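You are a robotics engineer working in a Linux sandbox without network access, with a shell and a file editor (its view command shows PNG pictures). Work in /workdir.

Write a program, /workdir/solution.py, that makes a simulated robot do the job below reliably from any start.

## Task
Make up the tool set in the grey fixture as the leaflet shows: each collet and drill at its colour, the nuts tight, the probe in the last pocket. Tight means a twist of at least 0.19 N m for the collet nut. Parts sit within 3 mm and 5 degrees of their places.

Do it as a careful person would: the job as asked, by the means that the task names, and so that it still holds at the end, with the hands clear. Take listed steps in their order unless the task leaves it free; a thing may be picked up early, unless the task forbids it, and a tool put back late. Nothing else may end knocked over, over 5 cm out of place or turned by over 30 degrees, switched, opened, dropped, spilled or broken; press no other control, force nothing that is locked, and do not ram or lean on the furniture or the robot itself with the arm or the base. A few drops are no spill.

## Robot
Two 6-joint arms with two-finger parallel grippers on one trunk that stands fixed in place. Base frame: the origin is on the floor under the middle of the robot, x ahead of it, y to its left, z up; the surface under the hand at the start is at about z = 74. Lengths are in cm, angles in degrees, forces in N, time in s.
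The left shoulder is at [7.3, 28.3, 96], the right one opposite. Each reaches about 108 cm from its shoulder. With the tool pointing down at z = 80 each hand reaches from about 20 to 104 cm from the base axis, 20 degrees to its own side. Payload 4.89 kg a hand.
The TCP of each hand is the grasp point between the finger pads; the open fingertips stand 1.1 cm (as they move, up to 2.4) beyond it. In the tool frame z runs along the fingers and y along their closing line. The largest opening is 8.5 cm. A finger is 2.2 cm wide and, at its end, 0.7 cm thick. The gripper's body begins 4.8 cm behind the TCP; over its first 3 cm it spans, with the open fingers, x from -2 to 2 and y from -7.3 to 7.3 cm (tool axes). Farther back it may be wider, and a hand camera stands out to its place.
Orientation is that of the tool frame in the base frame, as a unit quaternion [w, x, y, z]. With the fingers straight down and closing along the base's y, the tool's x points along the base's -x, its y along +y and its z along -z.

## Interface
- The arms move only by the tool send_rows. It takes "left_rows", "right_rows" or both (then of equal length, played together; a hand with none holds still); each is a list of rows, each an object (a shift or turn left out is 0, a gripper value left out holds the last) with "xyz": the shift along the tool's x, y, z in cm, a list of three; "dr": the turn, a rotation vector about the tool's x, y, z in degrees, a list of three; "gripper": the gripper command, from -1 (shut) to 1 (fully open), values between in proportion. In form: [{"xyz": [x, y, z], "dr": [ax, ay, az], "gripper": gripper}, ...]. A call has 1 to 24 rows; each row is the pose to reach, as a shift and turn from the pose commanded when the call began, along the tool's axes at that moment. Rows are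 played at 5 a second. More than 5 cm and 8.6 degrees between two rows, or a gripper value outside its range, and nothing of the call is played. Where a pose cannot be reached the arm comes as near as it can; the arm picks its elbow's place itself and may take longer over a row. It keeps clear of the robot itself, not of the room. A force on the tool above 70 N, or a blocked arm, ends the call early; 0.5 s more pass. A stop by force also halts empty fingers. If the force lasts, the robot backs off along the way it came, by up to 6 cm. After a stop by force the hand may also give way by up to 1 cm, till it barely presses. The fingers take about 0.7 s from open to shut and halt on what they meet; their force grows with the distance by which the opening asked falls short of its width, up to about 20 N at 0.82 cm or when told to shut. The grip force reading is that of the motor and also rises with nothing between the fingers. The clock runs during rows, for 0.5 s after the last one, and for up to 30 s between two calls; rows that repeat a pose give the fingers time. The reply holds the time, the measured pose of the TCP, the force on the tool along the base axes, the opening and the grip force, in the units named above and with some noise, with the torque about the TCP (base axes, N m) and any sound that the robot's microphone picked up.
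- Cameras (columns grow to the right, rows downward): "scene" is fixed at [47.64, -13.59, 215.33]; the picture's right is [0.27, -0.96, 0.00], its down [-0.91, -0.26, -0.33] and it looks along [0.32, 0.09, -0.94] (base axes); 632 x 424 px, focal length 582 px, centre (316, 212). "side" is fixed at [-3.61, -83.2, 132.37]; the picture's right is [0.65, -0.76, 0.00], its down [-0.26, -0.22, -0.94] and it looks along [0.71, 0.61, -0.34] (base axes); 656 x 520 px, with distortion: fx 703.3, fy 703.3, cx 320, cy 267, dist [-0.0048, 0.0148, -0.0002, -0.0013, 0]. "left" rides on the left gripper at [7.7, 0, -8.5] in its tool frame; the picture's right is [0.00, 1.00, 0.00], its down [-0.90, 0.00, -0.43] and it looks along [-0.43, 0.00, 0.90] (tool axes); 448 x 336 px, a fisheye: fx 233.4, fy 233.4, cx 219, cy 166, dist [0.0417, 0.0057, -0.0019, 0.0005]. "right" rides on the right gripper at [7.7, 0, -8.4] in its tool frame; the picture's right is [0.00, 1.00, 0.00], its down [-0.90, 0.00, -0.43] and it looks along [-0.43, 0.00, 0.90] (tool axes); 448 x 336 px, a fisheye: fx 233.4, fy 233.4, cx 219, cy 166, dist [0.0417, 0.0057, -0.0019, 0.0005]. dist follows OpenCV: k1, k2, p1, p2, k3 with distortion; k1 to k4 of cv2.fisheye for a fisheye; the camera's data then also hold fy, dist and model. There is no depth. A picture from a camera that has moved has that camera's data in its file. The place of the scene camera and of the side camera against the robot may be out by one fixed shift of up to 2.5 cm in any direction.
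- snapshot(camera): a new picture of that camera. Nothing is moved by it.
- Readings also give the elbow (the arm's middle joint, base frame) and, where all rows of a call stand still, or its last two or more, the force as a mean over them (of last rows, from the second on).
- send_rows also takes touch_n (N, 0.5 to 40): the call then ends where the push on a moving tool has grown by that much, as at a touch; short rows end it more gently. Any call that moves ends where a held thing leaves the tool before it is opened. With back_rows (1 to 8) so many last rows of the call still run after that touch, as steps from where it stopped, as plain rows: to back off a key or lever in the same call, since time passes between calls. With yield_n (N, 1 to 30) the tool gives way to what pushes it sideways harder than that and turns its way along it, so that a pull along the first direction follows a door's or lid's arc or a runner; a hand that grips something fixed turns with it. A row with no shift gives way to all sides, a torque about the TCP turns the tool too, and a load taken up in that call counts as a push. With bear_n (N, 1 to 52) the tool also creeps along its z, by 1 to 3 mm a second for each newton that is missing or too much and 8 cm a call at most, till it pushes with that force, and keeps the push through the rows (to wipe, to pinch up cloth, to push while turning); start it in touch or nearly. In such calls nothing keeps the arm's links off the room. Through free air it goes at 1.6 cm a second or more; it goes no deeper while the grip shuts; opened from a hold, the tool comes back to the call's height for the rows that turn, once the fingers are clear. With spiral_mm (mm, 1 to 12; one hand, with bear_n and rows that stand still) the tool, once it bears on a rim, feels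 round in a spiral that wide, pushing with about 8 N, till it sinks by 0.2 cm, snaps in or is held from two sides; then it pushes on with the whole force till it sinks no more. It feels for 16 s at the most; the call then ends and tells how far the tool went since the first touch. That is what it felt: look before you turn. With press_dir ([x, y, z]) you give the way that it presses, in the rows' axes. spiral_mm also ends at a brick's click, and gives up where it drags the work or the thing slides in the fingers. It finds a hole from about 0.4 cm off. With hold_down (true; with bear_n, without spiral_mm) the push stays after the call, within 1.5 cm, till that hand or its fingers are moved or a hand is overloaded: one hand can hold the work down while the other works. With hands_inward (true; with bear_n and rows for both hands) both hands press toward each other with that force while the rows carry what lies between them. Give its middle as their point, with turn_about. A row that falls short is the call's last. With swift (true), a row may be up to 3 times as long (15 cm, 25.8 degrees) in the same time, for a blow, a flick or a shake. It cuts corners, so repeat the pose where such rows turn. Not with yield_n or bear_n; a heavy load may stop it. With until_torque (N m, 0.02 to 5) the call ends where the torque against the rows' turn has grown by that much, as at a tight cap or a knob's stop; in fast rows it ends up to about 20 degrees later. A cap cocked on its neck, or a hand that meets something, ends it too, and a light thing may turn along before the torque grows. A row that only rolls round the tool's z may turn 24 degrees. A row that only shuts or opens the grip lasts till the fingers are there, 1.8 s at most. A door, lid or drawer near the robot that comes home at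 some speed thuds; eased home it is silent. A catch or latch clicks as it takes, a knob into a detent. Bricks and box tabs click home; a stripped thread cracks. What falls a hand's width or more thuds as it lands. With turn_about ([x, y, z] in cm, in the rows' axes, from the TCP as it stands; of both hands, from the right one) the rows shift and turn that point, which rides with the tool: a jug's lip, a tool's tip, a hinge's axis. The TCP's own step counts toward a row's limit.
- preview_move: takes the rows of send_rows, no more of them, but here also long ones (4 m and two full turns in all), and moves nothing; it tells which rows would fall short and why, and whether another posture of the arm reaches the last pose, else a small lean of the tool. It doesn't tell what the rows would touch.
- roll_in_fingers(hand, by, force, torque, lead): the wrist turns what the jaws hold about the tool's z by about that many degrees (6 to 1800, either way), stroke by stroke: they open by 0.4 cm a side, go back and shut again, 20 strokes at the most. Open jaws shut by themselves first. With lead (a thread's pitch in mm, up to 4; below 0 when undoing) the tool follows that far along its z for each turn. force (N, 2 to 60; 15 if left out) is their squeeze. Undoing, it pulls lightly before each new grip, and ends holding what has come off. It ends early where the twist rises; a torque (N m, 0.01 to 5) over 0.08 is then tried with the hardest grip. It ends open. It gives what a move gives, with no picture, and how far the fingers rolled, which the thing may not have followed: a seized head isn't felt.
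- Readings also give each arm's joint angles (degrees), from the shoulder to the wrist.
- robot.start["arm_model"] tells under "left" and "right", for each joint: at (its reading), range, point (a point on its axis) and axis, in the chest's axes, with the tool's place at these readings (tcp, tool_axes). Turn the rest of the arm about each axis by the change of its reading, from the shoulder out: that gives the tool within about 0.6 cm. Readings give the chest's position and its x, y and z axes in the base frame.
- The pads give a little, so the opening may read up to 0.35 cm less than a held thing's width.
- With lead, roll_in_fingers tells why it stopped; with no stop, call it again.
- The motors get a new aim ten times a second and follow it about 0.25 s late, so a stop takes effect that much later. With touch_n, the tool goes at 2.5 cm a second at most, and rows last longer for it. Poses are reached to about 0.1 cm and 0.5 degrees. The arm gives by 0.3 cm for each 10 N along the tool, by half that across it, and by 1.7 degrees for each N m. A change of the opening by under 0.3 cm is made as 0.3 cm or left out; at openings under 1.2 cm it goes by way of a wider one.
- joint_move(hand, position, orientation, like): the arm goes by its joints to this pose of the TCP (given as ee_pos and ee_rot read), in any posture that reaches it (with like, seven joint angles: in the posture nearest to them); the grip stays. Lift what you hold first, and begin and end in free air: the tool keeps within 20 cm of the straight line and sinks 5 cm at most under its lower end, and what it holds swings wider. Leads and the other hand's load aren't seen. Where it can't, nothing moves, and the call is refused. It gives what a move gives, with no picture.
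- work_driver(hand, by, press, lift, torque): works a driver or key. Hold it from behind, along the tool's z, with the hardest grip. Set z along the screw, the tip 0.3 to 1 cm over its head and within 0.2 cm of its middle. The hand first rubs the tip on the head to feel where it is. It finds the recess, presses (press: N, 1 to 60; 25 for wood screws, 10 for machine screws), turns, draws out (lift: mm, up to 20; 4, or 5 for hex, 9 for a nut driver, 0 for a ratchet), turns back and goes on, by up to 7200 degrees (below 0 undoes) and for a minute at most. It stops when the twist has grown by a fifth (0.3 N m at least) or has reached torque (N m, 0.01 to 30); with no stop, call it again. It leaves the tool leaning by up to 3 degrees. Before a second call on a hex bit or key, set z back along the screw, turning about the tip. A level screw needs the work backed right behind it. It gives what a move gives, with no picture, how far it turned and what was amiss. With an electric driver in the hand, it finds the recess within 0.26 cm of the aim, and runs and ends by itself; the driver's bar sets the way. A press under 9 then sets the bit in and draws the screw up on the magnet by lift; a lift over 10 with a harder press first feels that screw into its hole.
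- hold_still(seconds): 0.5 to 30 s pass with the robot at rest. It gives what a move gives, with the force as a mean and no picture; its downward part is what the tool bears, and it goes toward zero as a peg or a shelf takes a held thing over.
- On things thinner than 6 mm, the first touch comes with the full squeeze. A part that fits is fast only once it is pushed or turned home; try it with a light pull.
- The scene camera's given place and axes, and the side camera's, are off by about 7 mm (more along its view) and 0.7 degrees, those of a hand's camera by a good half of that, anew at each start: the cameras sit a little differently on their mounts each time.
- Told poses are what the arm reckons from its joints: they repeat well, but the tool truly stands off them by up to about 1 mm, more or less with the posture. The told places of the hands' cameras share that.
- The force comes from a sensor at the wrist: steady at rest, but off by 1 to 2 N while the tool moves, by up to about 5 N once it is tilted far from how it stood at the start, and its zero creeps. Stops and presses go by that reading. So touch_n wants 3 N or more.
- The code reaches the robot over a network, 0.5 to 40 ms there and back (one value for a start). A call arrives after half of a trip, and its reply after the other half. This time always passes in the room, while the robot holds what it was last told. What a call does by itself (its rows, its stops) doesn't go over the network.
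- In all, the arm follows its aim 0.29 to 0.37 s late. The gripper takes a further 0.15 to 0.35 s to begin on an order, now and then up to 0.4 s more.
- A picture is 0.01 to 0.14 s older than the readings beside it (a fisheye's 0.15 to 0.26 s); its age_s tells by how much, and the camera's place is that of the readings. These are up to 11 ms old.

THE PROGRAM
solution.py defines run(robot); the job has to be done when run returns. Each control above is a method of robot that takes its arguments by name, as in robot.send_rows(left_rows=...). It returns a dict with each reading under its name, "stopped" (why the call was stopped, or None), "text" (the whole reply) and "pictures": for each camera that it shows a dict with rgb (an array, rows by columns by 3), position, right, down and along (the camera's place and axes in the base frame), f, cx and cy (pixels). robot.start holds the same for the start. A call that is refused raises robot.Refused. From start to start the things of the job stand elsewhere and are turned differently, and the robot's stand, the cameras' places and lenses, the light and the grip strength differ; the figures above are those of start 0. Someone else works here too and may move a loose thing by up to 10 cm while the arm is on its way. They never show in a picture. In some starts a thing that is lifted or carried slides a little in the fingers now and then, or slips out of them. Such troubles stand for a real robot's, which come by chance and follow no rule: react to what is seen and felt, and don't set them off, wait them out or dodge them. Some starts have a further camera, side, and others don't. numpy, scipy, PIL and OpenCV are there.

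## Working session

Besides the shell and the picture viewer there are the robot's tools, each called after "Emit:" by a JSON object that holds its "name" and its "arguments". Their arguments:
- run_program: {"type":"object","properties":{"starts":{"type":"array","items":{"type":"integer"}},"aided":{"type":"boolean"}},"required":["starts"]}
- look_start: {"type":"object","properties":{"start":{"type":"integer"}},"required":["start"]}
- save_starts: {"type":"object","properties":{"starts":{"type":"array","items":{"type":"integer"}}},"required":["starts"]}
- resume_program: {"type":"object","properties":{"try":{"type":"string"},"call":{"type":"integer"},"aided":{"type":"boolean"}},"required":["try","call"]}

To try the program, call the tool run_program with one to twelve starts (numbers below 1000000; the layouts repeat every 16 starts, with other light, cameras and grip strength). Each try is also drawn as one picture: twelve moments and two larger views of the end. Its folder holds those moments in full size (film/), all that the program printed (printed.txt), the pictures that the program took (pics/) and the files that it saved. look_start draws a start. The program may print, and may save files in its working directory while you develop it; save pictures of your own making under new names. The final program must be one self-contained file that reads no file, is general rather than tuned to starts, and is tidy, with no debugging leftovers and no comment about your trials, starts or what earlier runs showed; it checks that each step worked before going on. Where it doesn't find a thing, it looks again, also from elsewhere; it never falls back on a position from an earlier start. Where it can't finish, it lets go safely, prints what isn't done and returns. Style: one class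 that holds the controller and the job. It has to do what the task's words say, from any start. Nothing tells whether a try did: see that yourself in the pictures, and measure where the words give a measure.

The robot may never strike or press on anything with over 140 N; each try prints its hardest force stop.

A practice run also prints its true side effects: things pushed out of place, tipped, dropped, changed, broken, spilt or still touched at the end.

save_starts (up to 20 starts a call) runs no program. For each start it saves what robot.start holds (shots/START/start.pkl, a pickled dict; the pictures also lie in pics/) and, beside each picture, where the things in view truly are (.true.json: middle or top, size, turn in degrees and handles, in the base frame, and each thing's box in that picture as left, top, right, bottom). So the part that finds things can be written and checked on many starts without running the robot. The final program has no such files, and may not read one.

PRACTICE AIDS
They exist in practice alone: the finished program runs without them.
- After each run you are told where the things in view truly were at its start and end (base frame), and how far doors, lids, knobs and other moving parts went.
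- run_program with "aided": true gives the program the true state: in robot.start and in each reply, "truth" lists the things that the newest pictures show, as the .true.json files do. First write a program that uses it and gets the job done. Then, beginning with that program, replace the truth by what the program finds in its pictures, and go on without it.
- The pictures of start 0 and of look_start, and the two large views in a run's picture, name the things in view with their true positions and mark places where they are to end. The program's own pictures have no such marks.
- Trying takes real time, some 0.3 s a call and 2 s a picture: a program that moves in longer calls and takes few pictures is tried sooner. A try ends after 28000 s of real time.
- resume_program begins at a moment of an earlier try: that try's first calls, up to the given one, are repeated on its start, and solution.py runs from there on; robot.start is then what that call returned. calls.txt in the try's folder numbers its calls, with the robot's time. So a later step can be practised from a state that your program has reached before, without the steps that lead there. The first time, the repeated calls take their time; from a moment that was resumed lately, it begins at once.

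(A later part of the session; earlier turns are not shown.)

```bash
cd /workdir; cat dev/src/d_pics.py dev/src/d2_detect.py dev/src/d3_grips.py
```

```text
# --------------------------------------------------------------------------------- pictures

TABLE_COLOUR = np.array([0.66, 0.52, 0.38], np.float32)
SPREAD_OF_MOUNT = np.array([0.4, 0.4, 0.8, 0.5, 0.5, 0.5])


def lens_curve(view, angle):
    """How far from the picture's centre, in focal lengths, a ray at that angle lands."""
    if view.dist is None:
        return np.tan(np.minimum(angle, 1.5))
    return angle * np.polyval([*view.dist[::-1], 1], angle * angle)


def project(view, points):
    local = (points - view.pos) @ view.rot
    aside = norm(local[..., :2]) + 1e-9
    scale = view.focal * lens_curve(view, np.minimum(np.arctan2(aside, local[..., 2]), 1.5)) / aside
    return view.centre + local[..., :2] * scale[..., None]


def sample(image, pixels):
    """The image's values at the pixels; zero outside it."""
    flat = pixels.reshape(-1, 2).astype(np.float32)
    sheet = np.resize(flat, (len(flat) // 256 + 1, 256, 2))
    values = cv2.remap(image, sheet, None, cv2.INTER_LINEAR).reshape(-1, *image.shape[2:])
    return values[:len(flat)].reshape(pixels.shape[:-1] + image.shape[2:])


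def material_maps(colour):
    """For each material, how much each pixel looks like it: about 1 where it does, 0 or less where not."""
    red, green, blue = np.moveaxis(colour, -1, 0)
    most = colour.max(-1)
    scale = most + 0.1
    grey = (blue - red) / scale / 0.36 + 1.0
    return [grey,
            (0.62 - most) / 0.45,
            1.4 * grey - 0.3,
            (colour.min(-1) - 0.38) / 0.25,
            np.minimum(green - 0.52, red - blue - 0.17) / 0.18,
            (np.minimum(red, green) - blue) / scale / 0.3 - 0.6,
            (red - green) / scale / 0.45 - 0.4,
            (blue - red) / scale / 0.5,
            (green - np.maximum(red, blue)) / scale / 0.3,
            (np.minimum(red, green) - blue) / scale / 0.45 - 0.4,
            2 - norm(unit(colour) - unit(TABLE_COLOUR)) / 0.05 - np.maximum(0.3 - most, 0) / 0.05]


def make_view(picture, hand, opening):
    """A picture with its camera, its colours balanced on the table's, and the fingers blanked out."""
    axes = np.stack([picture["right"], picture["down"], picture["along"]], 1)
    told = (np.array(picture["position"], float), Rotation.from_matrix(axes).as_matrix())
    view = Record(hand=hand, told=told, pos=told[0], rot=told[1], focal=picture["f"],
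                  centre=np.array([picture["cx"], picture["cy"]], float),
                  dist=np.array(picture["dist"]) if picture.get("model") == "fisheye" else None)
    colour = cv2.GaussianBlur(np.asarray(picture["rgb"], np.float32) / 255, (0, 0), 0.6)
    view.free = np.zeros(colour.shape[:2], np.uint8)
    view.free[3:-3, 3:-3] = 1
    if hand:
        lens = Record(**{**vars(view), "pos": LENS, "rot": LENS_AXES})
        spheres = hand_spheres(round(opening, 1))
        spheres = spheres[spheres[:, 2] > -9]
        sizes = view.focal * (spheres[:, 3] + 0.4) / norm(spheres[:, :3] - LENS)
        for pixel, size in zip(project(lens, spheres[:, :3]), sizes):
            cv2.circle(view.free, tuple(int(c) for c in pixel), int(size) + 2, 0, -1)
    view.depth = view.free * np.float32(1e3)
    red, green, blue = np.moveaxis(colour, -1, 0) + 0.01
    tan = (view.free > 0) & (red > 1.08 * green) & (green > 1.12 * blue) & (red < 2.8 * blue) & (red > 0.2)
    table = TABLE_COLOUR
    if tan.sum() > 500:
        table = np.median(colour[tan & (green >= np.percentile(green[tan], 30))], axis=0)
    view.colour = colour * (TABLE_COLOUR / table)
    view.maps = [np.clip(layer, -1, 1.5).astype(np.float32) for layer in material_maps(view.colour)]
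    return view


def remount(view, mount):
    """Put the view's camera where the correction of its mount says."""
    view.pos, view.rot = view.told[0] + view.told[1] @ mount[:3], view.told[1] @ turn(mount[3:])


def shade(view, blocks):
    """Note for each pixel how far it sees before one of the blocks is in the way."""
    rows, columns = view.free.shape
    pixels = np.dstack(np.meshgrid(np.arange(0.5, columns, 2), np.arange(0.5, rows, 2))) - view.centre
    angles = np.linspace(0, 1.5, 200)
    angle = np.interp(norm(pixels) / view.focal, lens_curve(view, angles), angles)[..., None]
    rays = np.dstack([np.sin(angle) * unit(pixels), np.cos(angle)]) @ view.rot.T
    depth = np.full(rays.shape[:2], 1e3, np.float32)
    for block in blocks:
        middle, half = block.kind.boxes[0]
        eye, ways = (view.pos - block.pos) @ block.rot - middle, rays @ block.rot + 1e-9
        slabs = np.abs((half - 0.1) / ways)
        enter, leave = (-eye / ways - slabs).max(-1), (-eye / ways + slabs).min(-1)
        depth = np.where((enter < leave) & (enter > 0), np.minimum(depth, enter + 0.4), depth)
    view.depth = cv2.resize(depth.astype(np.float32), (columns, rows), interpolation=cv2.INTER_NEAREST) * view.free


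def in_sight(view, points, pixels):
    rows, columns = view.depth.shape
    column, row = np.moveaxis(np.clip(pixels + 0.5, 0, [columns - 1, rows - 1]).astype(int), -1, 0)
    return view.depth[row, column] > norm(points - view.pos)


def edge_profiles(thing, view, offsets):
    """Samples across the thing's outline in a view, at offsets in pixels that count inward."""
    point, tangent, inward, material = contour(thing, view.pos)
    pixel = project(view, point)
    slope = np.stack([project(view, point + 0.01 * axis) - pixel for axis in np.eye(3)], -1) / 0.01
    along = apply(slope, tangent)
    across = unit(along[:, ::-1] * [1, -1])
    across *= np.where(dot(across, apply(slope, inward)) < 0, -1, 1)[:, None]
    keep = in_sight(view, point, pixel) & (norm(along) > 0.25 * norm(slope).mean(-1))
    point, material, pull = point[keep], material[keep], np.einsum("nij,ni->nj", slope[keep], across[keep])
    pixels = pixel[keep, None] + offsets[:, None] * across[keep, None]
    values = np.zeros(pixels.shape[:2])
    for index in np.unique(material):
        values[material == index] = sample(view.maps[index], pixels[material == index])
    return point, pull, material, values


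def find_edges(thing, view, reach):
    """Where the picture shows the thing's outline: points, pixels per cm, offsets in pixels and weights."""
    reach = max(1.5, reach * view.focal / norm(middle_of(thing) - view.pos))
    offsets = np.arange(-int(2 * reach) - 3, int(2 * reach) + 4) / 2
    point, pull, material, values = edge_profiles(thing, view, offsets)
    steps, offsets = values[:, 4:] - values[:, :-4], offsets[2:-2]
    best = (steps * (1 - 0.4 * (offsets / offsets[-1]) ** 2)).argmax(1)
    height = steps[np.arange(len(best)), best]
    peak = np.maximum(steps - height[:, None] / 2, 0) * (np.abs(offsets - offsets[best, None]) < 2.1)
    weight = np.clip(height / 0.3 - 0.2, 0, 1) * (best > 0) * (best < len(offsets) - 1)
    return point, pull, material, dot(peak, offsets) / (peak.sum(1) + 1e-9), weight, reach


def fit(thing, views, modes, reaches, mount=None):
    """Move the thing till its outline lies on the pictures' edges.

    Each row of modes is a shift and a turn about its middle that it may well have made. A mount that
    is given is fitted along with it. The edges are sought within each of the reaches in turn.
    """
    modes, count = np.asarray(modes, float), len(modes)
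    first_middle, first_rot = middle_of(thing), thing.rot
    state = np.r_[np.zeros(count + BARE), [] if mount is None else mount / SPREAD_OF_MOUNT]
    for reach in reaches:
        rows = []
        for view in views:
            point, pull, material, offset, weight, pixels = find_edges(thing, view, reach)
            bleed = 0.6 * np.eye(BARE)[material]  # each material's edges show a little in or out
            offset = offset - bleed @ state[count:count + BARE]
            effect = np.c_[np.c_[pull, np.radians(np.cross(point - middle_of(thing), pull))] @ modes.T, bleed]
            weight = weight * np.where(material == STEEL, 0.3, 1) * min(1, 30 / (weight.sum() + 1))
            if mount is not None:
                own = np.c_[pull @ view.rot, np.radians(np.cross(point - view.pos, pull)) @ view.rot]
                effect = np.c_[effect, -own * SPREAD_OF_MOUNT]
            rows.append(np.c_[effect, offset, weight, np.full(len(offset), pixels / 3)])
        rows = np.concatenate(rows)
        effect, (offset, weight, scale) = rows[:, :-3], rows[:, -3:].T
        step = np.zeros(len(state))
        for slack in (3, 2, 1, 1):
            trust = weight / (1 + ((offset - effect @ step) / (slack * scale)) ** 2) / (2 * scale) ** 2
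            step = np.linalg.solve((effect.T * trust) @ effect + np.eye(len(state)), (effect.T * trust) @ offset - state)
        state = state + step
        motion = state[:count] @ modes
        thing.rot = turn(motion[3:]) @ first_rot
        thing.pos = first_middle + motion[:3] - thing.rot @ thing.kind.middle
        if mount is not None:
            mount[:] = state[-6:] * SPREAD_OF_MOUNT
            for view in views:
                remount(view, mount)


def agreement(thing, views):
    """For each material of the thing, how well the views show its outline (0 to 1), and from how many points."""
    sums, counts = np.zeros((2, BARE))
    for view in views:
        _, _, material, values = edge_profiles(thing, view, np.array([-2.2, -1.2, 1.2, 2.2]))
        inside, outside = values[:, 2:].mean(1), values[:, :2].mean(1)
        np.add.at(sums, material, np.clip((inside - outside) / 0.35, -0.5, 1) * np.clip(inside / 0.4, 0, 1))
        np.add.at(counts, material, 1)
    return sums / np.maximum(counts, 1), counts


PITCH = 0.25  # of the maps that look straight down on the table
SURE = 0.4  # the belief from which a sighting counts


def edge_maps(level):
    """For each of sixteen inward ways, how much a level map shows an outline at or next to each place."""
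    maps = []
    for way in heading(np.arange(16) * 22.5)[:, :2] * 0.35 / PITCH:
        inside, outside = (shift(level, side * way, order=1) for side in (-1, 1))
        edge = np.clip((inside - outside) / 0.35 - 0.1, 0, 1) * np.clip(inside / 0.4, 0, 1)
        edge = (255 * edge).astype(np.uint8)
        maps.append(np.pad(edge // 2 + cv2.dilate(edge, np.ones((3, 3))) // 2, 100))
    return maps


def rest_poses(kind):
    """The ways in which a kind may rest on the table with its middle over the origin, in groups that look alike."""
    if kind.boxes is not None:
        angles = np.arange(-90.0, 90, 4) if kind.radius < 15 else np.arange(-30.0, 31, 2)
        groups = [(yaw(angles), kind.length)]
    else:
        ways = heading(np.arange(0, 360, 7.5 if kind.length > 5 else 22.5))
        groups = [(frame(ways, UP), kind.radius)]
        if kind.family in ("holder", "collet", "nut"):
            leaning = [UP, *(UP + 0.17 * ways[::6])] if kind is HOLDER else [UP]
            groups += [(frame(leaning, X), kind.length / 2), (frame([-UP], X), kind.length / 2)]
    return [[Record(kind=kind, rot=rot, pos=(TABLE + height) * UP - rot @ kind.middle) for rot in rots]
            for rots, height in groups]


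class Overview:
    """The views laid flat between two corners on the table, to guess where things are."""

    def __init__(self, views, low, high):
        self.views, self.near, self.corner = views, [], np.array([low[0], low[1], 0])
        self.shape = tuple((np.subtract(high, low)[:2] / PITCH).astype(int))
        self.edges = lru_cache(maxsize=None)(lambda height, material: edge_maps(self.level(height, material)))
        self.bare = (self.level(TABLE, BARE) > 0.5).astype(np.uint8)
        open_ground = cv2.findNonZero(cv2.dilate(cv2.erode(self.bare, np.ones((13, 13))), np.ones((9, 9))))
        self.table = 1 if open_ground is None else cv2.fillConvexPoly(np.zeros(self.shape), cv2.convexHull(open_ground), 1)

    def level(self, height, material):
        """How much the views show the material on a level plane."""
        points = (np.dstack([*np.indices(self.shape) * PITCH, np.full(self.shape, height)]) + self.corner).astype(np.float32)
        total, seen = np.zeros((2, *self.shape), np.float32)
        for view in self.views:
            pixels, reach = project(view, points), norm(points - view.pos)
            weight = in_sight(view, points, pixels) * ((view.pos[2] - height) / reach * 30 / reach) ** 2
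            total += weight * np.clip(sample(view.maps[material], pixels), 0, 1)
            seen += weight
        return total / (seen + 0.01)

    def answer(self, rest):
        """For each place, how well the outline of a thing resting there would agree with the views."""
        point, _, inward, material = contour(rest, middle_of(rest) + 300 * UP)
        ways = np.round(np.degrees(np.arctan2(inward[:, 1], inward[:, 0])) / 22.5).astype(int) % 16
        cells, (rows, columns) = np.round(point[:, :2] / PITCH).astype(int) + 100, self.shape
        shares = []
        for index in np.unique(material):
            chosen = np.flatnonzero((material == index) & (norm(inward[:, :2]) > 0.02))
            if len(chosen) > 3:
                height, total = round(np.median(point[chosen, 2]) * 2) / 2, np.zeros(self.shape, np.uint16)
                for i in chosen[:250]:
                    total += self.edges(height, index)[ways[i]][cells[i, 0]:, cells[i, 1]:][:rows, :columns]
                shares.append(total / np.float32(255 * len(chosen[:250])))
        return 0.7 * np.mean(shares, axis=0) + 0.3 * np.min(shares, axis=0)

    def guesses(self, rests):
        """The places where a thing in one of the rest poses may be, the likeliest first."""
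        answers = np.array([self.answer(rest) for rest in rests])
        best, answers = answers.argmax(0), answers.max(0) * self.table
        for _ in range(150):
            row, column = np.unravel_index(answers.argmax(), self.shape)
            if answers[row, column] < 0.1:
                return
            rest = rests[best[row, column]]
            yield Record(kind=rest.kind, rot=rest.rot, pos=rest.pos + self.corner + PITCH * np.array([row, column, 0]),
                         answer=answers[row, column])
            answers[max(row - 6, 0):row + 7, max(column - 6, 0):column + 7] = 0


def freedom(thing, slide, lean):
    """The modes in which a resting thing may be off its supposed pose."""
    axis = thing.rot[:, 2]
    if thing.kind.boxes is not None:
        return [[*slide * X, 0, 0, 0], [*slide * Y, 0, 0, 0], [0, 0, 0, *lean * UP]]
    across = frame(axis, UP + 0.01 * X).T[:2]
    return [*np.c_[np.diag([slide, slide, 0.3 * slide]), np.zeros((3, 3))], *np.c_[np.zeros((2, 3)), lean * across]]


def views_of(thing, views, count=8):
    """The nearest of the views that show the thing."""
    points = thing.pos + np.outer([0.4, 1, 1.6] if thing.kind.boxes is None else [1], thing.rot @ thing.kind.middle)
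    shown = [view for view in views if thing.kind.boxes is not None or in_sight(view, points, project(view, points)).any()]
    return sorted(shown, key=lambda view: norm(view.pos - middle_of(thing)))[:count]


def belief(thing, views):
    """How sure it is, from 0 to 1, that the views show the thing at its pose."""
    scores, counts = agreement(thing, views)
    steel = 0.1 if abs(thing.rot[2, 2]) > 0.9 else 0.7
    weights = np.minimum(counts, 25) * np.where(np.arange(len(counts)) == STEEL, steel, 1)
    paint = thing.kind.paint
    return min(dot(scores, weights) / max(weights.sum(), 1), 1.3 * scores[paint]) * min(1, counts[paint] / 8)


def clashes(thing, other, slack=0.15):
    """Whether the two cannot both be where they are said to be. Upright parts may stand in a block's holes."""
    if thing.kind.boxes is not None:
        return other.kind.boxes is not None and distance_to(other, thing.pos + 0.5 * UP) < 0
    if thing.rot[2, 2] > 0.97 and thing.kind.family in getattr(other.kind, "holds", ()):
        return False
    core = thing.pos + (0.7 * (thing.kind.spheres[:, :3] - thing.kind.middle) + thing.kind.middle) @ thing.rot.T
    return distance_to(other, core).min() < -slack


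def either_way(thing):
    """A lying part as it is and end for end about its painted zone."""
    kind = thing.kind
    if kind.boxes is not None or abs(thing.rot[2, 2]) > 0.5:
        return [thing]
    mark = np.median(kind.walls[kind.walls[:, 4] == kind.paint, 0])
    return [thing, Record(kind=kind, rot=yaw(180.0) @ thing.rot, pos=thing.pos + 2 * mark * thing.rot[:, 2])]


def search(kinds, overview, known):
    """The things of these kinds that the views show besides the known ones.

    The guesses are fitted in rounds, and a round skips those that the surest things so far explain.
    """
    streams = [(kind, overview.guesses(rests)) for kind in kinds for rests in rest_poses(kind)]
    for kind in kinds:
        holes = [block.pos + block.rot @ hole for block in known if kind.family in getattr(block.kind, "holds", ())
                 for hole in block.kind.holes]
        streams.append((kind, iter([Record(kind=kind, pos=hole, rot=np.eye(3)) for hole in holes])))
    fitted, taken = [], []
    for _ in range(4):
        sure = known + [thing for thing in taken if thing.belief > 0.62]
        for kind, stream in streams:
            missing = kind.count - sum(other.kind is kind for other in sure)
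            free = (guess for guess in stream if not any(clashes(guess, other, 0.7) for other in sure))
            for guess in itertools.islice(free, missing + 3 if missing > 0 else 0):
                for thing in either_way(guess):
                    near = overview.near if overview.near and thing.rot[2, 2] > 0.9 else views_of(thing, overview.views)
                    if near:
                        fit(thing, near, freedom(thing, 0.7, 7), (0.7, 0.6, 0.5, 0.4, 0.3, 0.2, 0.2))
                        thing.belief = belief(thing, near)
                        fitted.append(thing)
        taken = []
        for thing in sorted(fitted, key=lambda thing: -thing.belief * (thing.kind.length * thing.kind.radius) ** 0.2):
            others = known + taken
            if (thing.belief > SURE and sum(other.kind is thing.kind for other in others) < thing.kind.count
                    and not any(clashes(thing, other) for other in others)):
                taken.append(thing)
    return taken


def find_leaflet(overview):
    """The leaflet, which leans back from its lower edge, or None."""
    found = []
    for foot in itertools.islice(overview.guesses(rest_poses(LEAFLET_FOOT)[0]), 4):
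        leaflet = Record(kind=LEAFLET, pos=foot.pos - 3 * foot.rot[:, 0], rot=foot.rot @ turn([0, 28.6, 0]))
        fit(leaflet, overview.views, freedom(leaflet, 1, 3), (3, 2, 1.5, 1, 0.5, 0.3))
        found.append((belief(leaflet, overview.views), len(found), leaflet))
    return max(found)[2] if found and max(found)[0] > 0.6 else None


# ------------------------------------------------------------------------------------ grips

def grips(width, sites, depths, liked, merit=0.0):
    """Ways to hold a part where it is that wide, as its poses in the tool frame.

    The pads take it at one of the sites along its axis, at one of the depths beyond the TCP. The pitch is
    the angle between the fingers and the axis; below 0 the camera is on the side of the part's foot.
    """
    site, depth, pitch = grid(sites, depths, np.r_[-150:-19:5.0, 20:151:5.0])
    keep = (np.abs(pitch) < 60) | (pitch % 15 == 0)
    site, depth, pitch = site[keep], depth[keep], pitch[keep]
    rot = turn(np.outer(180 - pitch, Y))
    merit = (merit - 0.01 * np.abs(np.abs(pitch) - abs(liked)) - 0.3 * (liked < 0) * (pitch > 0)
             - 0.1 * np.abs(site - sites[0]) - 0.3 * np.abs(depth - depths[0]))
    return Record(width=width, rot=rot, pos=np.outer(depth, UP) - site[:, None] * rot[:, :, 2], pitch=pitch, merit=merit)


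@lru_cache(maxsize=None)
def grips_for(family, radius, firm=True):
    """The grips that hold a part firmly, or else those that will do to pull it out of a tight spot."""
    if not firm:
        head = grips(4.0, [10.2, 11.5, 12.8], [1.3], 90) if family == "probe" else grips(3.16, [10.4, 11.5], [1.3], 90)
        return [head, grips(2.95, [5.4], [1.4], 90, -0.1), grips(2.35, [3.4], [1.5], 90, -0.3)] * (family in ("holder", "probe"))
    return {"holder": [grips(4.6, [8.2, 7.6], [1.3, 0.7], 45)],
            "probe": [grips(4.6, [8.2, 7.6], [1.3, 0.7], 45), grips(4.0, [10.0], [1.2], 45, -0.3)],
            "collet": [grips(2.44, [2.8], [1.7, 2.0], 30)],
            "drill": [grips(2 * radius, [7.0], [1.2, 1.9, 2.35], -40)],
            "nut": [grips(4.15, [1.5], [1.5, 1.8], -35)]}[family]


def tool_poses(thing, held_pos, held_rot, roll):
    """Where the tool is when it holds the thing so, rolled by that much about the thing's axis."""
    rot = thing.rot @ yaw(roll) @ np.swapaxes(held_rot, -1, -2)
    return thing.pos - apply(rot, held_pos), rot
```

```bash
cd /workdir; cat dev/src/e_motion.py dev/src/f_plan.py
```

```text
# -------------------------------------------------------------------------------------- job

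# Heights of a part's foot above the table: at its place, where it is let go, and from where it is lowered.
HEIGHTS = {"holder": (0.8, 1.6, 9.5), "probe": (0.8, 1.6, 9.5), "collet": (10.75, 11.85, 14.7),
           "drill": (9.6, 9.6, 15.3), "nut": (12.2, 12.5, 21.0)}
THREAD = 0.15  # pitch
TIGHT = 0.24  # the twist to be felt at a nut, which leaves a margin over the 0.19 asked

# Views of the left half of the table, as (eye, target, heading of the picture's top) from the fixture.
SURVEY = [((-24, 8, 30), (-6, 6, 2), 180), ((-20, 26, 33), (-14, 26, 0), 180), ((-20, 46, 34), (-12, 46, 0), 180),
          ((-6, 28, 32), (0, 14, 4), 120), ((2, 42, 34), (6, 42, 0), 60), ((1, 24, 34), (4, 22, 0), 30),
          ((3, 8, 34), (4, 6, 4), 30), ((-14, 6, 33), (-14, 6, 0), 30)]


class Trouble(Exception):
    """A step did not go as it should."""


def need(condition, complaint):
    if not condition:
        raise Trouble(complaint)


class ToolSetJob:
    """The controller and the job."""

    def __init__(self, robot):
        self.robot = robot
        self.reading = robot.start
        self.aim = {hand: self.pose(hand) for hand in SIDE}
        self.opening = dict.fromkeys(SIDE, OPEN)
        self.mount = {hand: np.zeros(6) for hand in SIDE}
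        self.load = dict.fromkeys(SIDE)
        self.things = []
        self.views = []
        self.fixture = None
        self.stations = []
        self.overview = None
        self.random = np.random.default_rng(0)

    # ------------------------------------------------------------------------------- moving

    def pose(self, hand):
        w, x, y, z = self.reading[f"{hand}_ee_rot"]
        return np.array(self.reading[f"{hand}_ee_pos"], float), Rotation.from_quat([x, y, z, w]).as_matrix()

    def play(self, hand, positions, rotations, opening=None, **options):
        """Send the poses as rows. Returns why the arm stopped early, or None."""
        extra = {} if opening is None else {"gripper": float(np.clip(2 * opening / OPEN - 1, -1, 1))}
        for first in range(0, len(positions), 24):
            pos, rot = positions[first:first + 24], rotations[first:first + 24]
            shifts, turns = (pos - self.aim[hand][0]) @ self.aim[hand][1], turn_between(self.aim[hand][1], rot)
            rows = [{"xyz": xyz.tolist(), "dr": dr.tolist(), **extra} for xyz, dr in zip(shifts, turns)]
            self.reading = self.robot.send_rows(**{f"{hand}_rows": rows}, **options)
            if self.reading["stopped"]:
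                self.aim[hand] = self.pose(hand)
                return self.reading["stopped"]
            self.aim[hand] = pos[-1], rot[-1]
        return None

    def glide(self, hand, pos, rot=None, step=1.5, **options):
        """Move in a straight line and come to rest. Returns why the arm stopped early, or None."""
        start, axes = self.aim[hand]
        spin = np.zeros(3) if rot is None else turn_between(axes, rot)
        count = int(max(norm(pos - start) / step, norm(spin) / 8)) + 1
        shares = np.r_[np.arange(1, count + 1) / count, 1, 1][:, None]
        return self.play(hand, start + shares * (pos - start), axes @ turn(shares * spin), **options)

    def set_grip(self, hand, opening):
        """Open or shut the fingers. Returns the opening that they reach."""
        self.play(hand, *(part[None] for part in self.aim[hand]), opening=opening)
        self.opening[hand] = self.reading[f"{hand}_grip_width"]
        return self.opening[hand]

    def clearance(self, hand, pos, rot, opening, load=None, ignore=(), also=()):
        """For each tool pose, the room that the arm, the hand and what it holds have around them."""
        spheres = hand_spheres(round(float(opening), 1))
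        if load is not None:
            spheres = np.r_[spheres, np.c_[load.kind.spheres[:, :3] @ load.rot.T + load.pos, load.kind.spheres[:, 3]]]
        links = arm_shape(hand, arm_joints(hand, pos, rot)[0])[2]
        points = np.concatenate([spheres[:, :3] @ np.swapaxes(rot, -1, -2) + pos[:, None], links], 1)
        return self.room(points, np.r_[spheres[:, 3], np.full(links.shape[1], 6.0)], ignore, also)

    def room(self, points, radii, ignore=(), also=()):
        """The least distance from each row of spheres to the table and the things on it."""
        radii = np.broadcast_to(radii, points.shape[:2])
        gaps = np.minimum(points[..., 2] - radii - TABLE + 0.1, FAR)
        lows, highs = (points - radii[..., None]).min(0, initial=1e3), (points + radii[..., None]).max(0, initial=-1e3)
        for thing in without(self.things, [*ignore, *also]) + list(also):
            low, high = bounds(thing)
            near = np.flatnonzero((np.maximum(low - highs, lows - high) < FAR).all(-1))
            if len(near):
                gaps[:, near] = np.minimum(gaps[:, near], distance_to(thing, points[:, near]) - radii[:, near])
        return gaps.min(-1)

    def route(self, hand, pos, rot):
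        """Rows that take the hand to the pose without coming near anything, or None."""
        ends = []
        for place, axes in (self.aim[hand], (pos, rot)):
            home = unit((shoulder(hand) - place) * [1, 1, 0])
            raised = [place] + [place + rise * (UP + back * home) for rise in (5, 11, 19) for back in (0, 0.7)]
            joints, fine = arm_joints(hand, np.array(raised), axes)
            ends.append(joints[fine | (np.arange(len(fine)) == 0)])
        start, goal = ends[0][0], ends[1][0]
        routes = [[start, one, other, goal] for one in ends[0] for other in ends[1]]
        routes.sort(key=lambda stations: norm(np.diff(stations, axis=0) * [2, 2, 1.5, 0.6, 0.6, 0.3]).sum())
        for _ in range(120):
            one, other = (self.random.choice(end) for end in ends)
            detour = (one + other) / 2 + self.random.normal([0, -15, 10, 0, 0, 0], [10, 12, 15, 30, 20, 50])
            routes.append([start, one, np.clip(detour, *JOINT_RANGE), other, goal])
        for stations in routes:
            legs = [np.linspace(a, b, int(np.abs((b - a) * [3, 3, 2, 1, 1, 0.6]).max() / 3) + 2)
                    for a, b in zip(stations, stations[1:]) if np.abs(b - a).max() > 1e-6] or [np.array([start, goal])]
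            places, axes, _ = arm_shape(hand, np.concatenate(legs))
            steps = norm(np.diff(places, axis=0)) + 0.15 * norm(turn_between(axes[:-1], axes[1:]))
            gone = np.r_[0, np.cumsum(steps)]
            room = self.clearance(hand, places, axes, self.opening[hand], self.load[hand])
            wanted = np.minimum(np.minimum(room[0] + 0.15 * gone, room[-1] + 0.15 * (gone[-1] - gone)), 2.6) - 0.2
            floor = np.minimum(places[0, 2] + norm((places - places[0])[:, :2]),
                               places[-1, 2] + norm((places - places[-1])[:, :2]))
            if (room >= wanted).all() and (places[:, 2] > np.minimum(floor - 4, TABLE + 15)).all():
                return arm_shape(hand, np.concatenate([self.paced(hand, leg) for leg in legs]))[:2]
        return None

    @staticmethod
    def paced(hand, joints):
        """As few of the joint angles along a leg as the limits of a row allow."""
        places, axes, _ = arm_shape(hand, joints)
        cost = np.maximum.reduce([norm(np.diff(places, axis=0)) / 4.4, norm(turn_between(axes[:-1], axes[1:])) / 8,
                                  np.abs(np.diff(joints, axis=0)).max(1) / 10])
        cost = np.r_[0, np.cumsum(cost + 1e-9)]
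        marks = np.linspace(0, cost[-1], int(cost[-1]) + 2)[1:]
        return np.stack([np.interp(marks, cost, column) for column in joints.T], 1)

    def travel(self, hand, pos, rot):
        """Go to the pose through free air and come to rest there."""
        for other in SIDE:
            if other != hand:
                self.park(other)
        return self.go(hand, pos, rot)

    def go(self, hand, pos, rot):
        rows = self.route(hand, pos, rot)
        if rows is None:
            return False
        stopped = self.play(hand, *(np.concatenate([column, column[[-1] * 3]]) for column in rows))
        self.aim[hand] = self.pose(hand)
        return not stopped and norm(self.aim[hand][0] - pos) < 1.0

    def park(self, hand):
        place = np.array([52.0, 68.0 * SIDE[hand], 110.0])
        if norm(self.aim[hand][0] - place) > 3:
            self.go(hand, place, frame(-UP, heading(180.0 + 30 * SIDE[hand])))

    # ------------------------------------------------------------------------------ looking

    def blocks(self):
        return [thing for thing in self.things if thing.kind.boxes is not None and thing.kind.paint != PLAIN]

    def snap(self, hand):
        picture = self.robot.snapshot(camera=hand)["pictures"][hand]
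        view = make_view(picture, hand, self.reading[f"{hand}_grip_width"])
        remount(view, self.mount[hand])
        shade(view, self.blocks())
        return view

    def look(self, hand, target, eye, top=None):
        """Take a picture of the target from as near to the eye as the hand gets; top is the way its top should face."""
        back, rise, roll = grid([0, 2, 4, 7, 10, 14, 19, 25], [0, 2.5, 5, 9, 14], np.arange(0, 360, 15.0))
        eyes = eye + back[:, None] * unit((shoulder(hand) - eye) * [1, 1, 0]) + rise[:, None] * UP
        axes = frame(target - eyes, X + 0.01 * Y) @ yaw(roll) @ turn([-10, 0, 0])
        rot = axes @ LENS_AXES.T
        pos = eyes - rot @ LENS
        joints, fine = arm_joints(hand, pos, rot)
        cost = back + 1.2 * rise + 0.02 * np.abs(joints - arm_joints(hand, *self.aim[hand])[0]).max(1)
        if top is not None:
            cost += 6 * (1 - dot(unit(rot[:, :, 0] * [1, 1, 0]), top))
        choices = np.flatnonzero(fine)
        choices = choices[self.clearance(hand, pos[choices], rot[choices], self.opening[hand]) > 2.0]
        for choice in choices[np.argsort(cost[choices])][:3]:
            if self.travel(hand, pos[choice], rot[choice]):
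                return self.snap(hand)
        return None


    def look_around(self, hand, target, bearings, elevation, distance=17.0):
        """Views of the target from the bearings, which count from the side of the hand's shoulder."""
        home = np.degrees(np.arctan2(*(shoulder(hand) - target)[1::-1]))
        ways = heading(home + np.array(bearings, float))
        slope = np.radians(elevation)
        views = [self.look(hand, target, target + distance * (np.cos(slope) * way + np.sin(slope) * UP), -way * np.sign(elevation - 50))
                 for way in ways]
        return [view for view in views if view is not None]

    def sweep(self, around, scatter):
        """Views of the whole table, taken from above all that may stand on it."""
        self.clear_hands()
        known, views = self.things, []
        self.things = [unseen(around + 5 * X, (80, 200, 20.5)), unseen(around + 30 * X, (40, 200, 26))]
        try:
            for hand, side in SIDE.items():
                self.set_grip(hand, OPEN)
                for eye, target, top in SURVEY:
                    eye = np.add(eye, [*self.random.uniform(-scatter, scatter, 2), 0])
                    views.append(self.look(hand, around + np.multiply(target, [1, side, 1]), around + eye * [1, side, 1],
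                                           heading(side * (top + self.random.normal(0, 8 * scatter)))))
        finally:
            self.things = known
        return [view for view in views if view is not None]

    def clear_hands(self):
        for hand in sorted(SIDE, key=lambda hand: -self.aim[hand][0][0]):
            self.park(hand)

    def find_fixture(self, scatter):
        """Find the fixture, calibrate the hand cameras on it and read which pocket is for which colour."""
        self.things = [unseen(np.array([120, 0, TABLE]), (130, 300, 20.5))]
        self.clear_hands()
        scene = make_view(self.robot.snapshot(camera="scene")["pictures"]["scene"], None, OPEN)
        rough = next(Overview([scene], [60, -70], [125, 70]).guesses(rest_poses(FIXTURE)[0]), None)
        need(rough, "the scene camera doesn't show the fixture")
        views = self.sweep(rough.pos, scatter)
        guess = next(Overview(views, rough.pos - [15, 35, 0], rough.pos + [15, 35, 0]).guesses(rest_poses(FIXTURE)[0]), None)
        need(guess, "the hand cameras don't show the fixture")
        fits = [Record(**vars(guess)) for _ in SIDE]
        for hand, fixture in zip(SIDE, fits):
            own = [view for view in views if view.hand == hand]
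            need(len(own) > 3, "too few views of the fixture")
            fit(fixture, own, freedom(fixture, 1, 2), (1.5, 1, 0.7, 0.5, 0.3, 0.2, 0.2, 0.2), self.mount[hand])
        fixture = Record(kind=FIXTURE, pos=(fits[0].pos + fits[1].pos) / 2, rot=frame(UP, fits[0].rot[:, 0] + fits[1].rot[:, 0]))
        need(belief(fixture, views) > 0.65, "the fixture doesn't look as it should")
        pockets = POCKETS @ fixture.rot.T + fixture.pos
        labels = pockets[:, None] + np.array([(x, y, 0) for x in (-3.4, 3.4) for y in (-1, 0, 1)]) @ fixture.rot.T
        shown = np.sum([[np.clip(sample(view.maps[paint], project(view, labels)), 0, 1).sum(1) for paint in COLOURS.values()]
                        for view in views], axis=0)
        order = max(itertools.permutations(range(5)), key=lambda order: shown[range(4), order[:4]].sum())
        self.stations = [Record(name=name, pos=pockets[index] - 7.5 * UP, parts=[])
                         for name, index in zip([*COLOURS, "last"], order)]
        self.fixture, self.views = fixture, views

    def loose(self, kind):
        return without([thing for thing in self.things if thing.kind is kind],
                       [part for station in self.stations for part in station.parts])

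    def take_stock(self):
        """List anew what the views show on the table, and look at the drills from the side."""
        low, high = self.fixture.pos - [38, 70, 0], self.fixture.pos + [30, 70, 0]
        overview = Overview(self.views, low, high)
        self.things = [self.fixture, *(part for station in self.stations for part in station.parts)]
        self.things += search([RACK, TRAY, BLOCK], overview, self.things)
        self.things.append(find_leaflet(overview) or unseen(self.fixture.pos + 31 * X, (40, 60, 28)))
        for view in self.views:
            shade(view, self.blocks())
        self.overview = Overview(self.views, low, high)
        self.things += search([kind for kind in PARTS if kind.family != "drill"], self.overview, self.things)
        known = list(self.things)
        for block in self.loose(BLOCK):
            self.things.append(unseen(block.pos, (2, 17, 11.2), block.rot))
            hand = "left" if block.pos[1] > 0 else "right"
            self.overview.near = self.look_around(hand, block.pos + 5 * UP, (-35, 0, 35), 42, 21)
        self.things = known + search(DRILLS.values(), self.overview, known)
        for thing in without(self.things, [part for station in self.stations for part in station.parts]):
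            if thing.kind.boxes is None:
                self.set_down(thing)

    def survey(self):
        """Find every thing. While some are missing, add views from other places."""
        for scatter in (0, 7, 9):
            fresh = self.fixture is None
            if fresh:
                self.find_fixture(scatter + 3 * self.random.random() * bool(self.things))
            else:
                self.views = self.views * (scatter > 0) + self.sweep(self.fixture.pos, scatter)
            self.take_stock()
            if all(sum(thing.kind is kind for thing in self.things) == kind.count for kind in [*PARTS, RACK, TRAY, BLOCK]):
                return

    def set_down(self, thing):
        """Correct a part's height and lean by what it must be resting on."""
        kind = thing.kind
        if abs(thing.rot[2, 2]) > 0.96 and kind.length < 5:
            thing.pos, thing.rot = middle_of(thing), frame(np.sign(thing.rot[2, 2]) * UP, X)
            thing.pos = thing.pos - thing.rot @ kind.middle
        floors = [TABLE]
        for block in self.blocks():
            if distance_to(block, middle_of(thing) * [1, 1, 0] + (TABLE + 0.5) * UP) < 0:
                floors = [TABLE + block.kind.length, *(TABLE + hole[2] for hole in block.kind.holes)]
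        drops = (kind.spheres[:, :3] @ thing.rot[2] + thing.pos[2]).min() - np.array(floors)
        if np.abs(drops).min() < 0.5:
            thing.pos = thing.pos - drops[np.abs(drops).argmin()] * UP

    def refind(self, thing, views, turning=True):
        """Fit a resting part to fresh views. It has to be about where it was."""
        before, turns = middle_of(thing), [4 * UP] if abs(thing.rot[2, 2]) < 0.7 else [X, Y] * (thing.kind.length > 5)
        modes = [[0.3, 0, 0, 0, 0, 0], [0, 0.3, 0, 0, 0, 0], *([0, 0, 0, *axis] for axis in turns * turning)]
        need(views, f"no view of the {thing.kind.name}")
        fit(thing, views, modes, (0.5, 0.3, 0.2, 0.12, 0.12))
        need(belief(thing, views) > 0.3 and norm(middle_of(thing) - before) < 0.7, f"the {thing.kind.name} isn't where it was")

    # ----------------------------------------------------------------------------- planning

    def access(self, hand, thing, pos, rot, width, rise, gaps=(1.1, 0.55)):
        """Rate tool poses on the thing: the open hand has to get there and the shut hand to rise from there.

        Returns for each pose a score, which is -inf if it won't do, the opening and the way out.
        """
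        score, opening, way = np.full(len(pos), -np.inf), np.zeros(len(pos)), np.zeros((len(pos), 3))
        joints, fine = arm_joints(hand, pos, rot)
        raised, also = arm_joints(hand, pos + rise * UP, rot)
        ease = 0.02 * np.minimum(np.minimum(joints[:, 2], raised[:, 2]) - 35, 0)
        able = np.flatnonzero(fine & also & (rot[:, 2, 2] < -0.1) & (np.abs(joints - raised).max(1) < 60))
        spheres = hand_spheres(round(width + 0.3, 1))
        points = spheres[:, :3] @ np.swapaxes(rot[able], -1, -2) + pos[able, None]
        able = able[(distance_to(thing, points) - spheres[:, 3]).min(-1) > -0.08]
        shut = np.full(len(pos), FAR)
        for height in (0, rise / 3, rise):
            shut[able] = np.minimum(shut[able], self.clearance(hand, pos[able] + height * UP, rot[able], width, ignore=[thing]))
            able = able[shut[able] > 0.2]
        upward = unit(UP - rot[:, 2, 1, None] * rot[:, :, 1])
        for gap, out in itertools.product(gaps, (-rot[:, :, 2], upward)):
            wide, room = min(width + 2 * gap, OPEN), np.full(len(pos), -FAR)
            left = able[arm_joints(hand, pos[able] + STAND_OFF * out[able], rot[able])[1]]
            room[left] = FAR
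            for back in (0, 1.2, 2.5, 4, STAND_OFF):
                room[left] = np.minimum(room[left], self.clearance(hand, pos[left] + back * out[left], rot[left], wide, also=[thing]))
                left = left[room[left] > 0.2]
            rating = ease + np.minimum(shut, 0.5) + np.minimum(room, 0.8) + 0.1 * gap - 0.02 * (out is upward)
            left = left[rating[left] > score[left]]
            score[left], opening[left], way[left] = rating[left], wide, out[left]
        return score, opening, way

    def holds(self, hand, thing, grip, rise, among=None):
        """For each way of the grip, the best tool pose on the thing with its score, opening and way out."""
        count, rolls = len(grip.pos), np.arange(0, 360, 7.5)
        index, roll = grid(np.arange(count), rolls)
        pos, rot = tool_poses(thing, grip.pos[index], grip.rot[index], roll)
        if among is not None:
            pos[~among[index]] = 0
        score, opening, way = self.access(hand, thing, pos, rot, grip.width, rise)
        if abs(thing.rot[2, 2]) < 0.7:
            score -= 0.8 * np.abs(rot[:, 2, 1])
        else:
            score += 0.15 * dot(unit(rot[:, :, 2] * [1, 1, 0]), unit(thing.pos - shoulder(hand)))
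        best = score.reshape(count, -1).argmax(1) + len(rolls) * np.arange(count)
        return Record(score=score[best], pos=pos[best], rot=rot[best], opening=opening[best], way=way[best])

    def lift_for(self, thing):
        """How far a part has to rise to come free."""
        tops = [block.pos[2] + block.kind.length for block in self.blocks() if distance_to(block, thing.pos + 0.2 * UP) < 0]
        return max([2.0, *(top - thing.pos[2] + 1.0 for top in tops)])

    def transfer(self, thing, goal, rise, hands=SIDE):
        """The best way to take the part and to put it at the goal in the same grip, or None."""
        plans = []
        for hand, grip in itertools.product(hands, grips_for(thing.kind.family, thing.kind.radius)):
            take = self.holds(hand, thing, grip, self.lift_for(thing))
            give = self.holds(hand, goal, grip, rise, np.isfinite(take.score))
            score = take.score + give.score + grip.merit - 0.01 * norm(thing.pos - goal.pos)
            best = score.argmax()
            if np.isfinite(score[best]):
                plans.append(Record(hand=hand, thing=thing, width=grip.width, **{key: column[best] for key, column in vars(take).items()}))
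                plans[-1].score = score[best]
        return max(plans, key=lambda plan: plan.score, default=None)

    def stroke_for(self, thing, grip):
        """The longest clockwise turn that a hand can give an upright part: the hand, its poses and its way out."""
        rolls, strokes = np.arange(360, 0, -7.5), []
        index, roll = grid(np.flatnonzero(np.abs(grip.pitch) < 56), rolls)
        pos, rot = tool_poses(thing, grip.pos[index], grip.rot[index], roll)
        for hand in SIDE:
            score, _, way = self.access(hand, thing, pos, rot, grip.width, 0.5, gaps=(0.6,))
            for first in np.flatnonzero(score > 0.6):
                line = first - first % len(rolls) + (first + np.arange(21)) % len(rolls)
                line = line[:np.argmin(np.r_[score[line] > 0.6, False])]
                rating = 0.1 * len(line) + score[line].mean() + grip.merit[index[first]]
                strokes.append((rating, Record(hand=hand, pos=pos[line], rot=rot[line], way=way[line])))
        need(strokes, f"no room to turn the {thing.kind.name}")
        return max(strokes, key=lambda stroke: stroke[0])[1]
```

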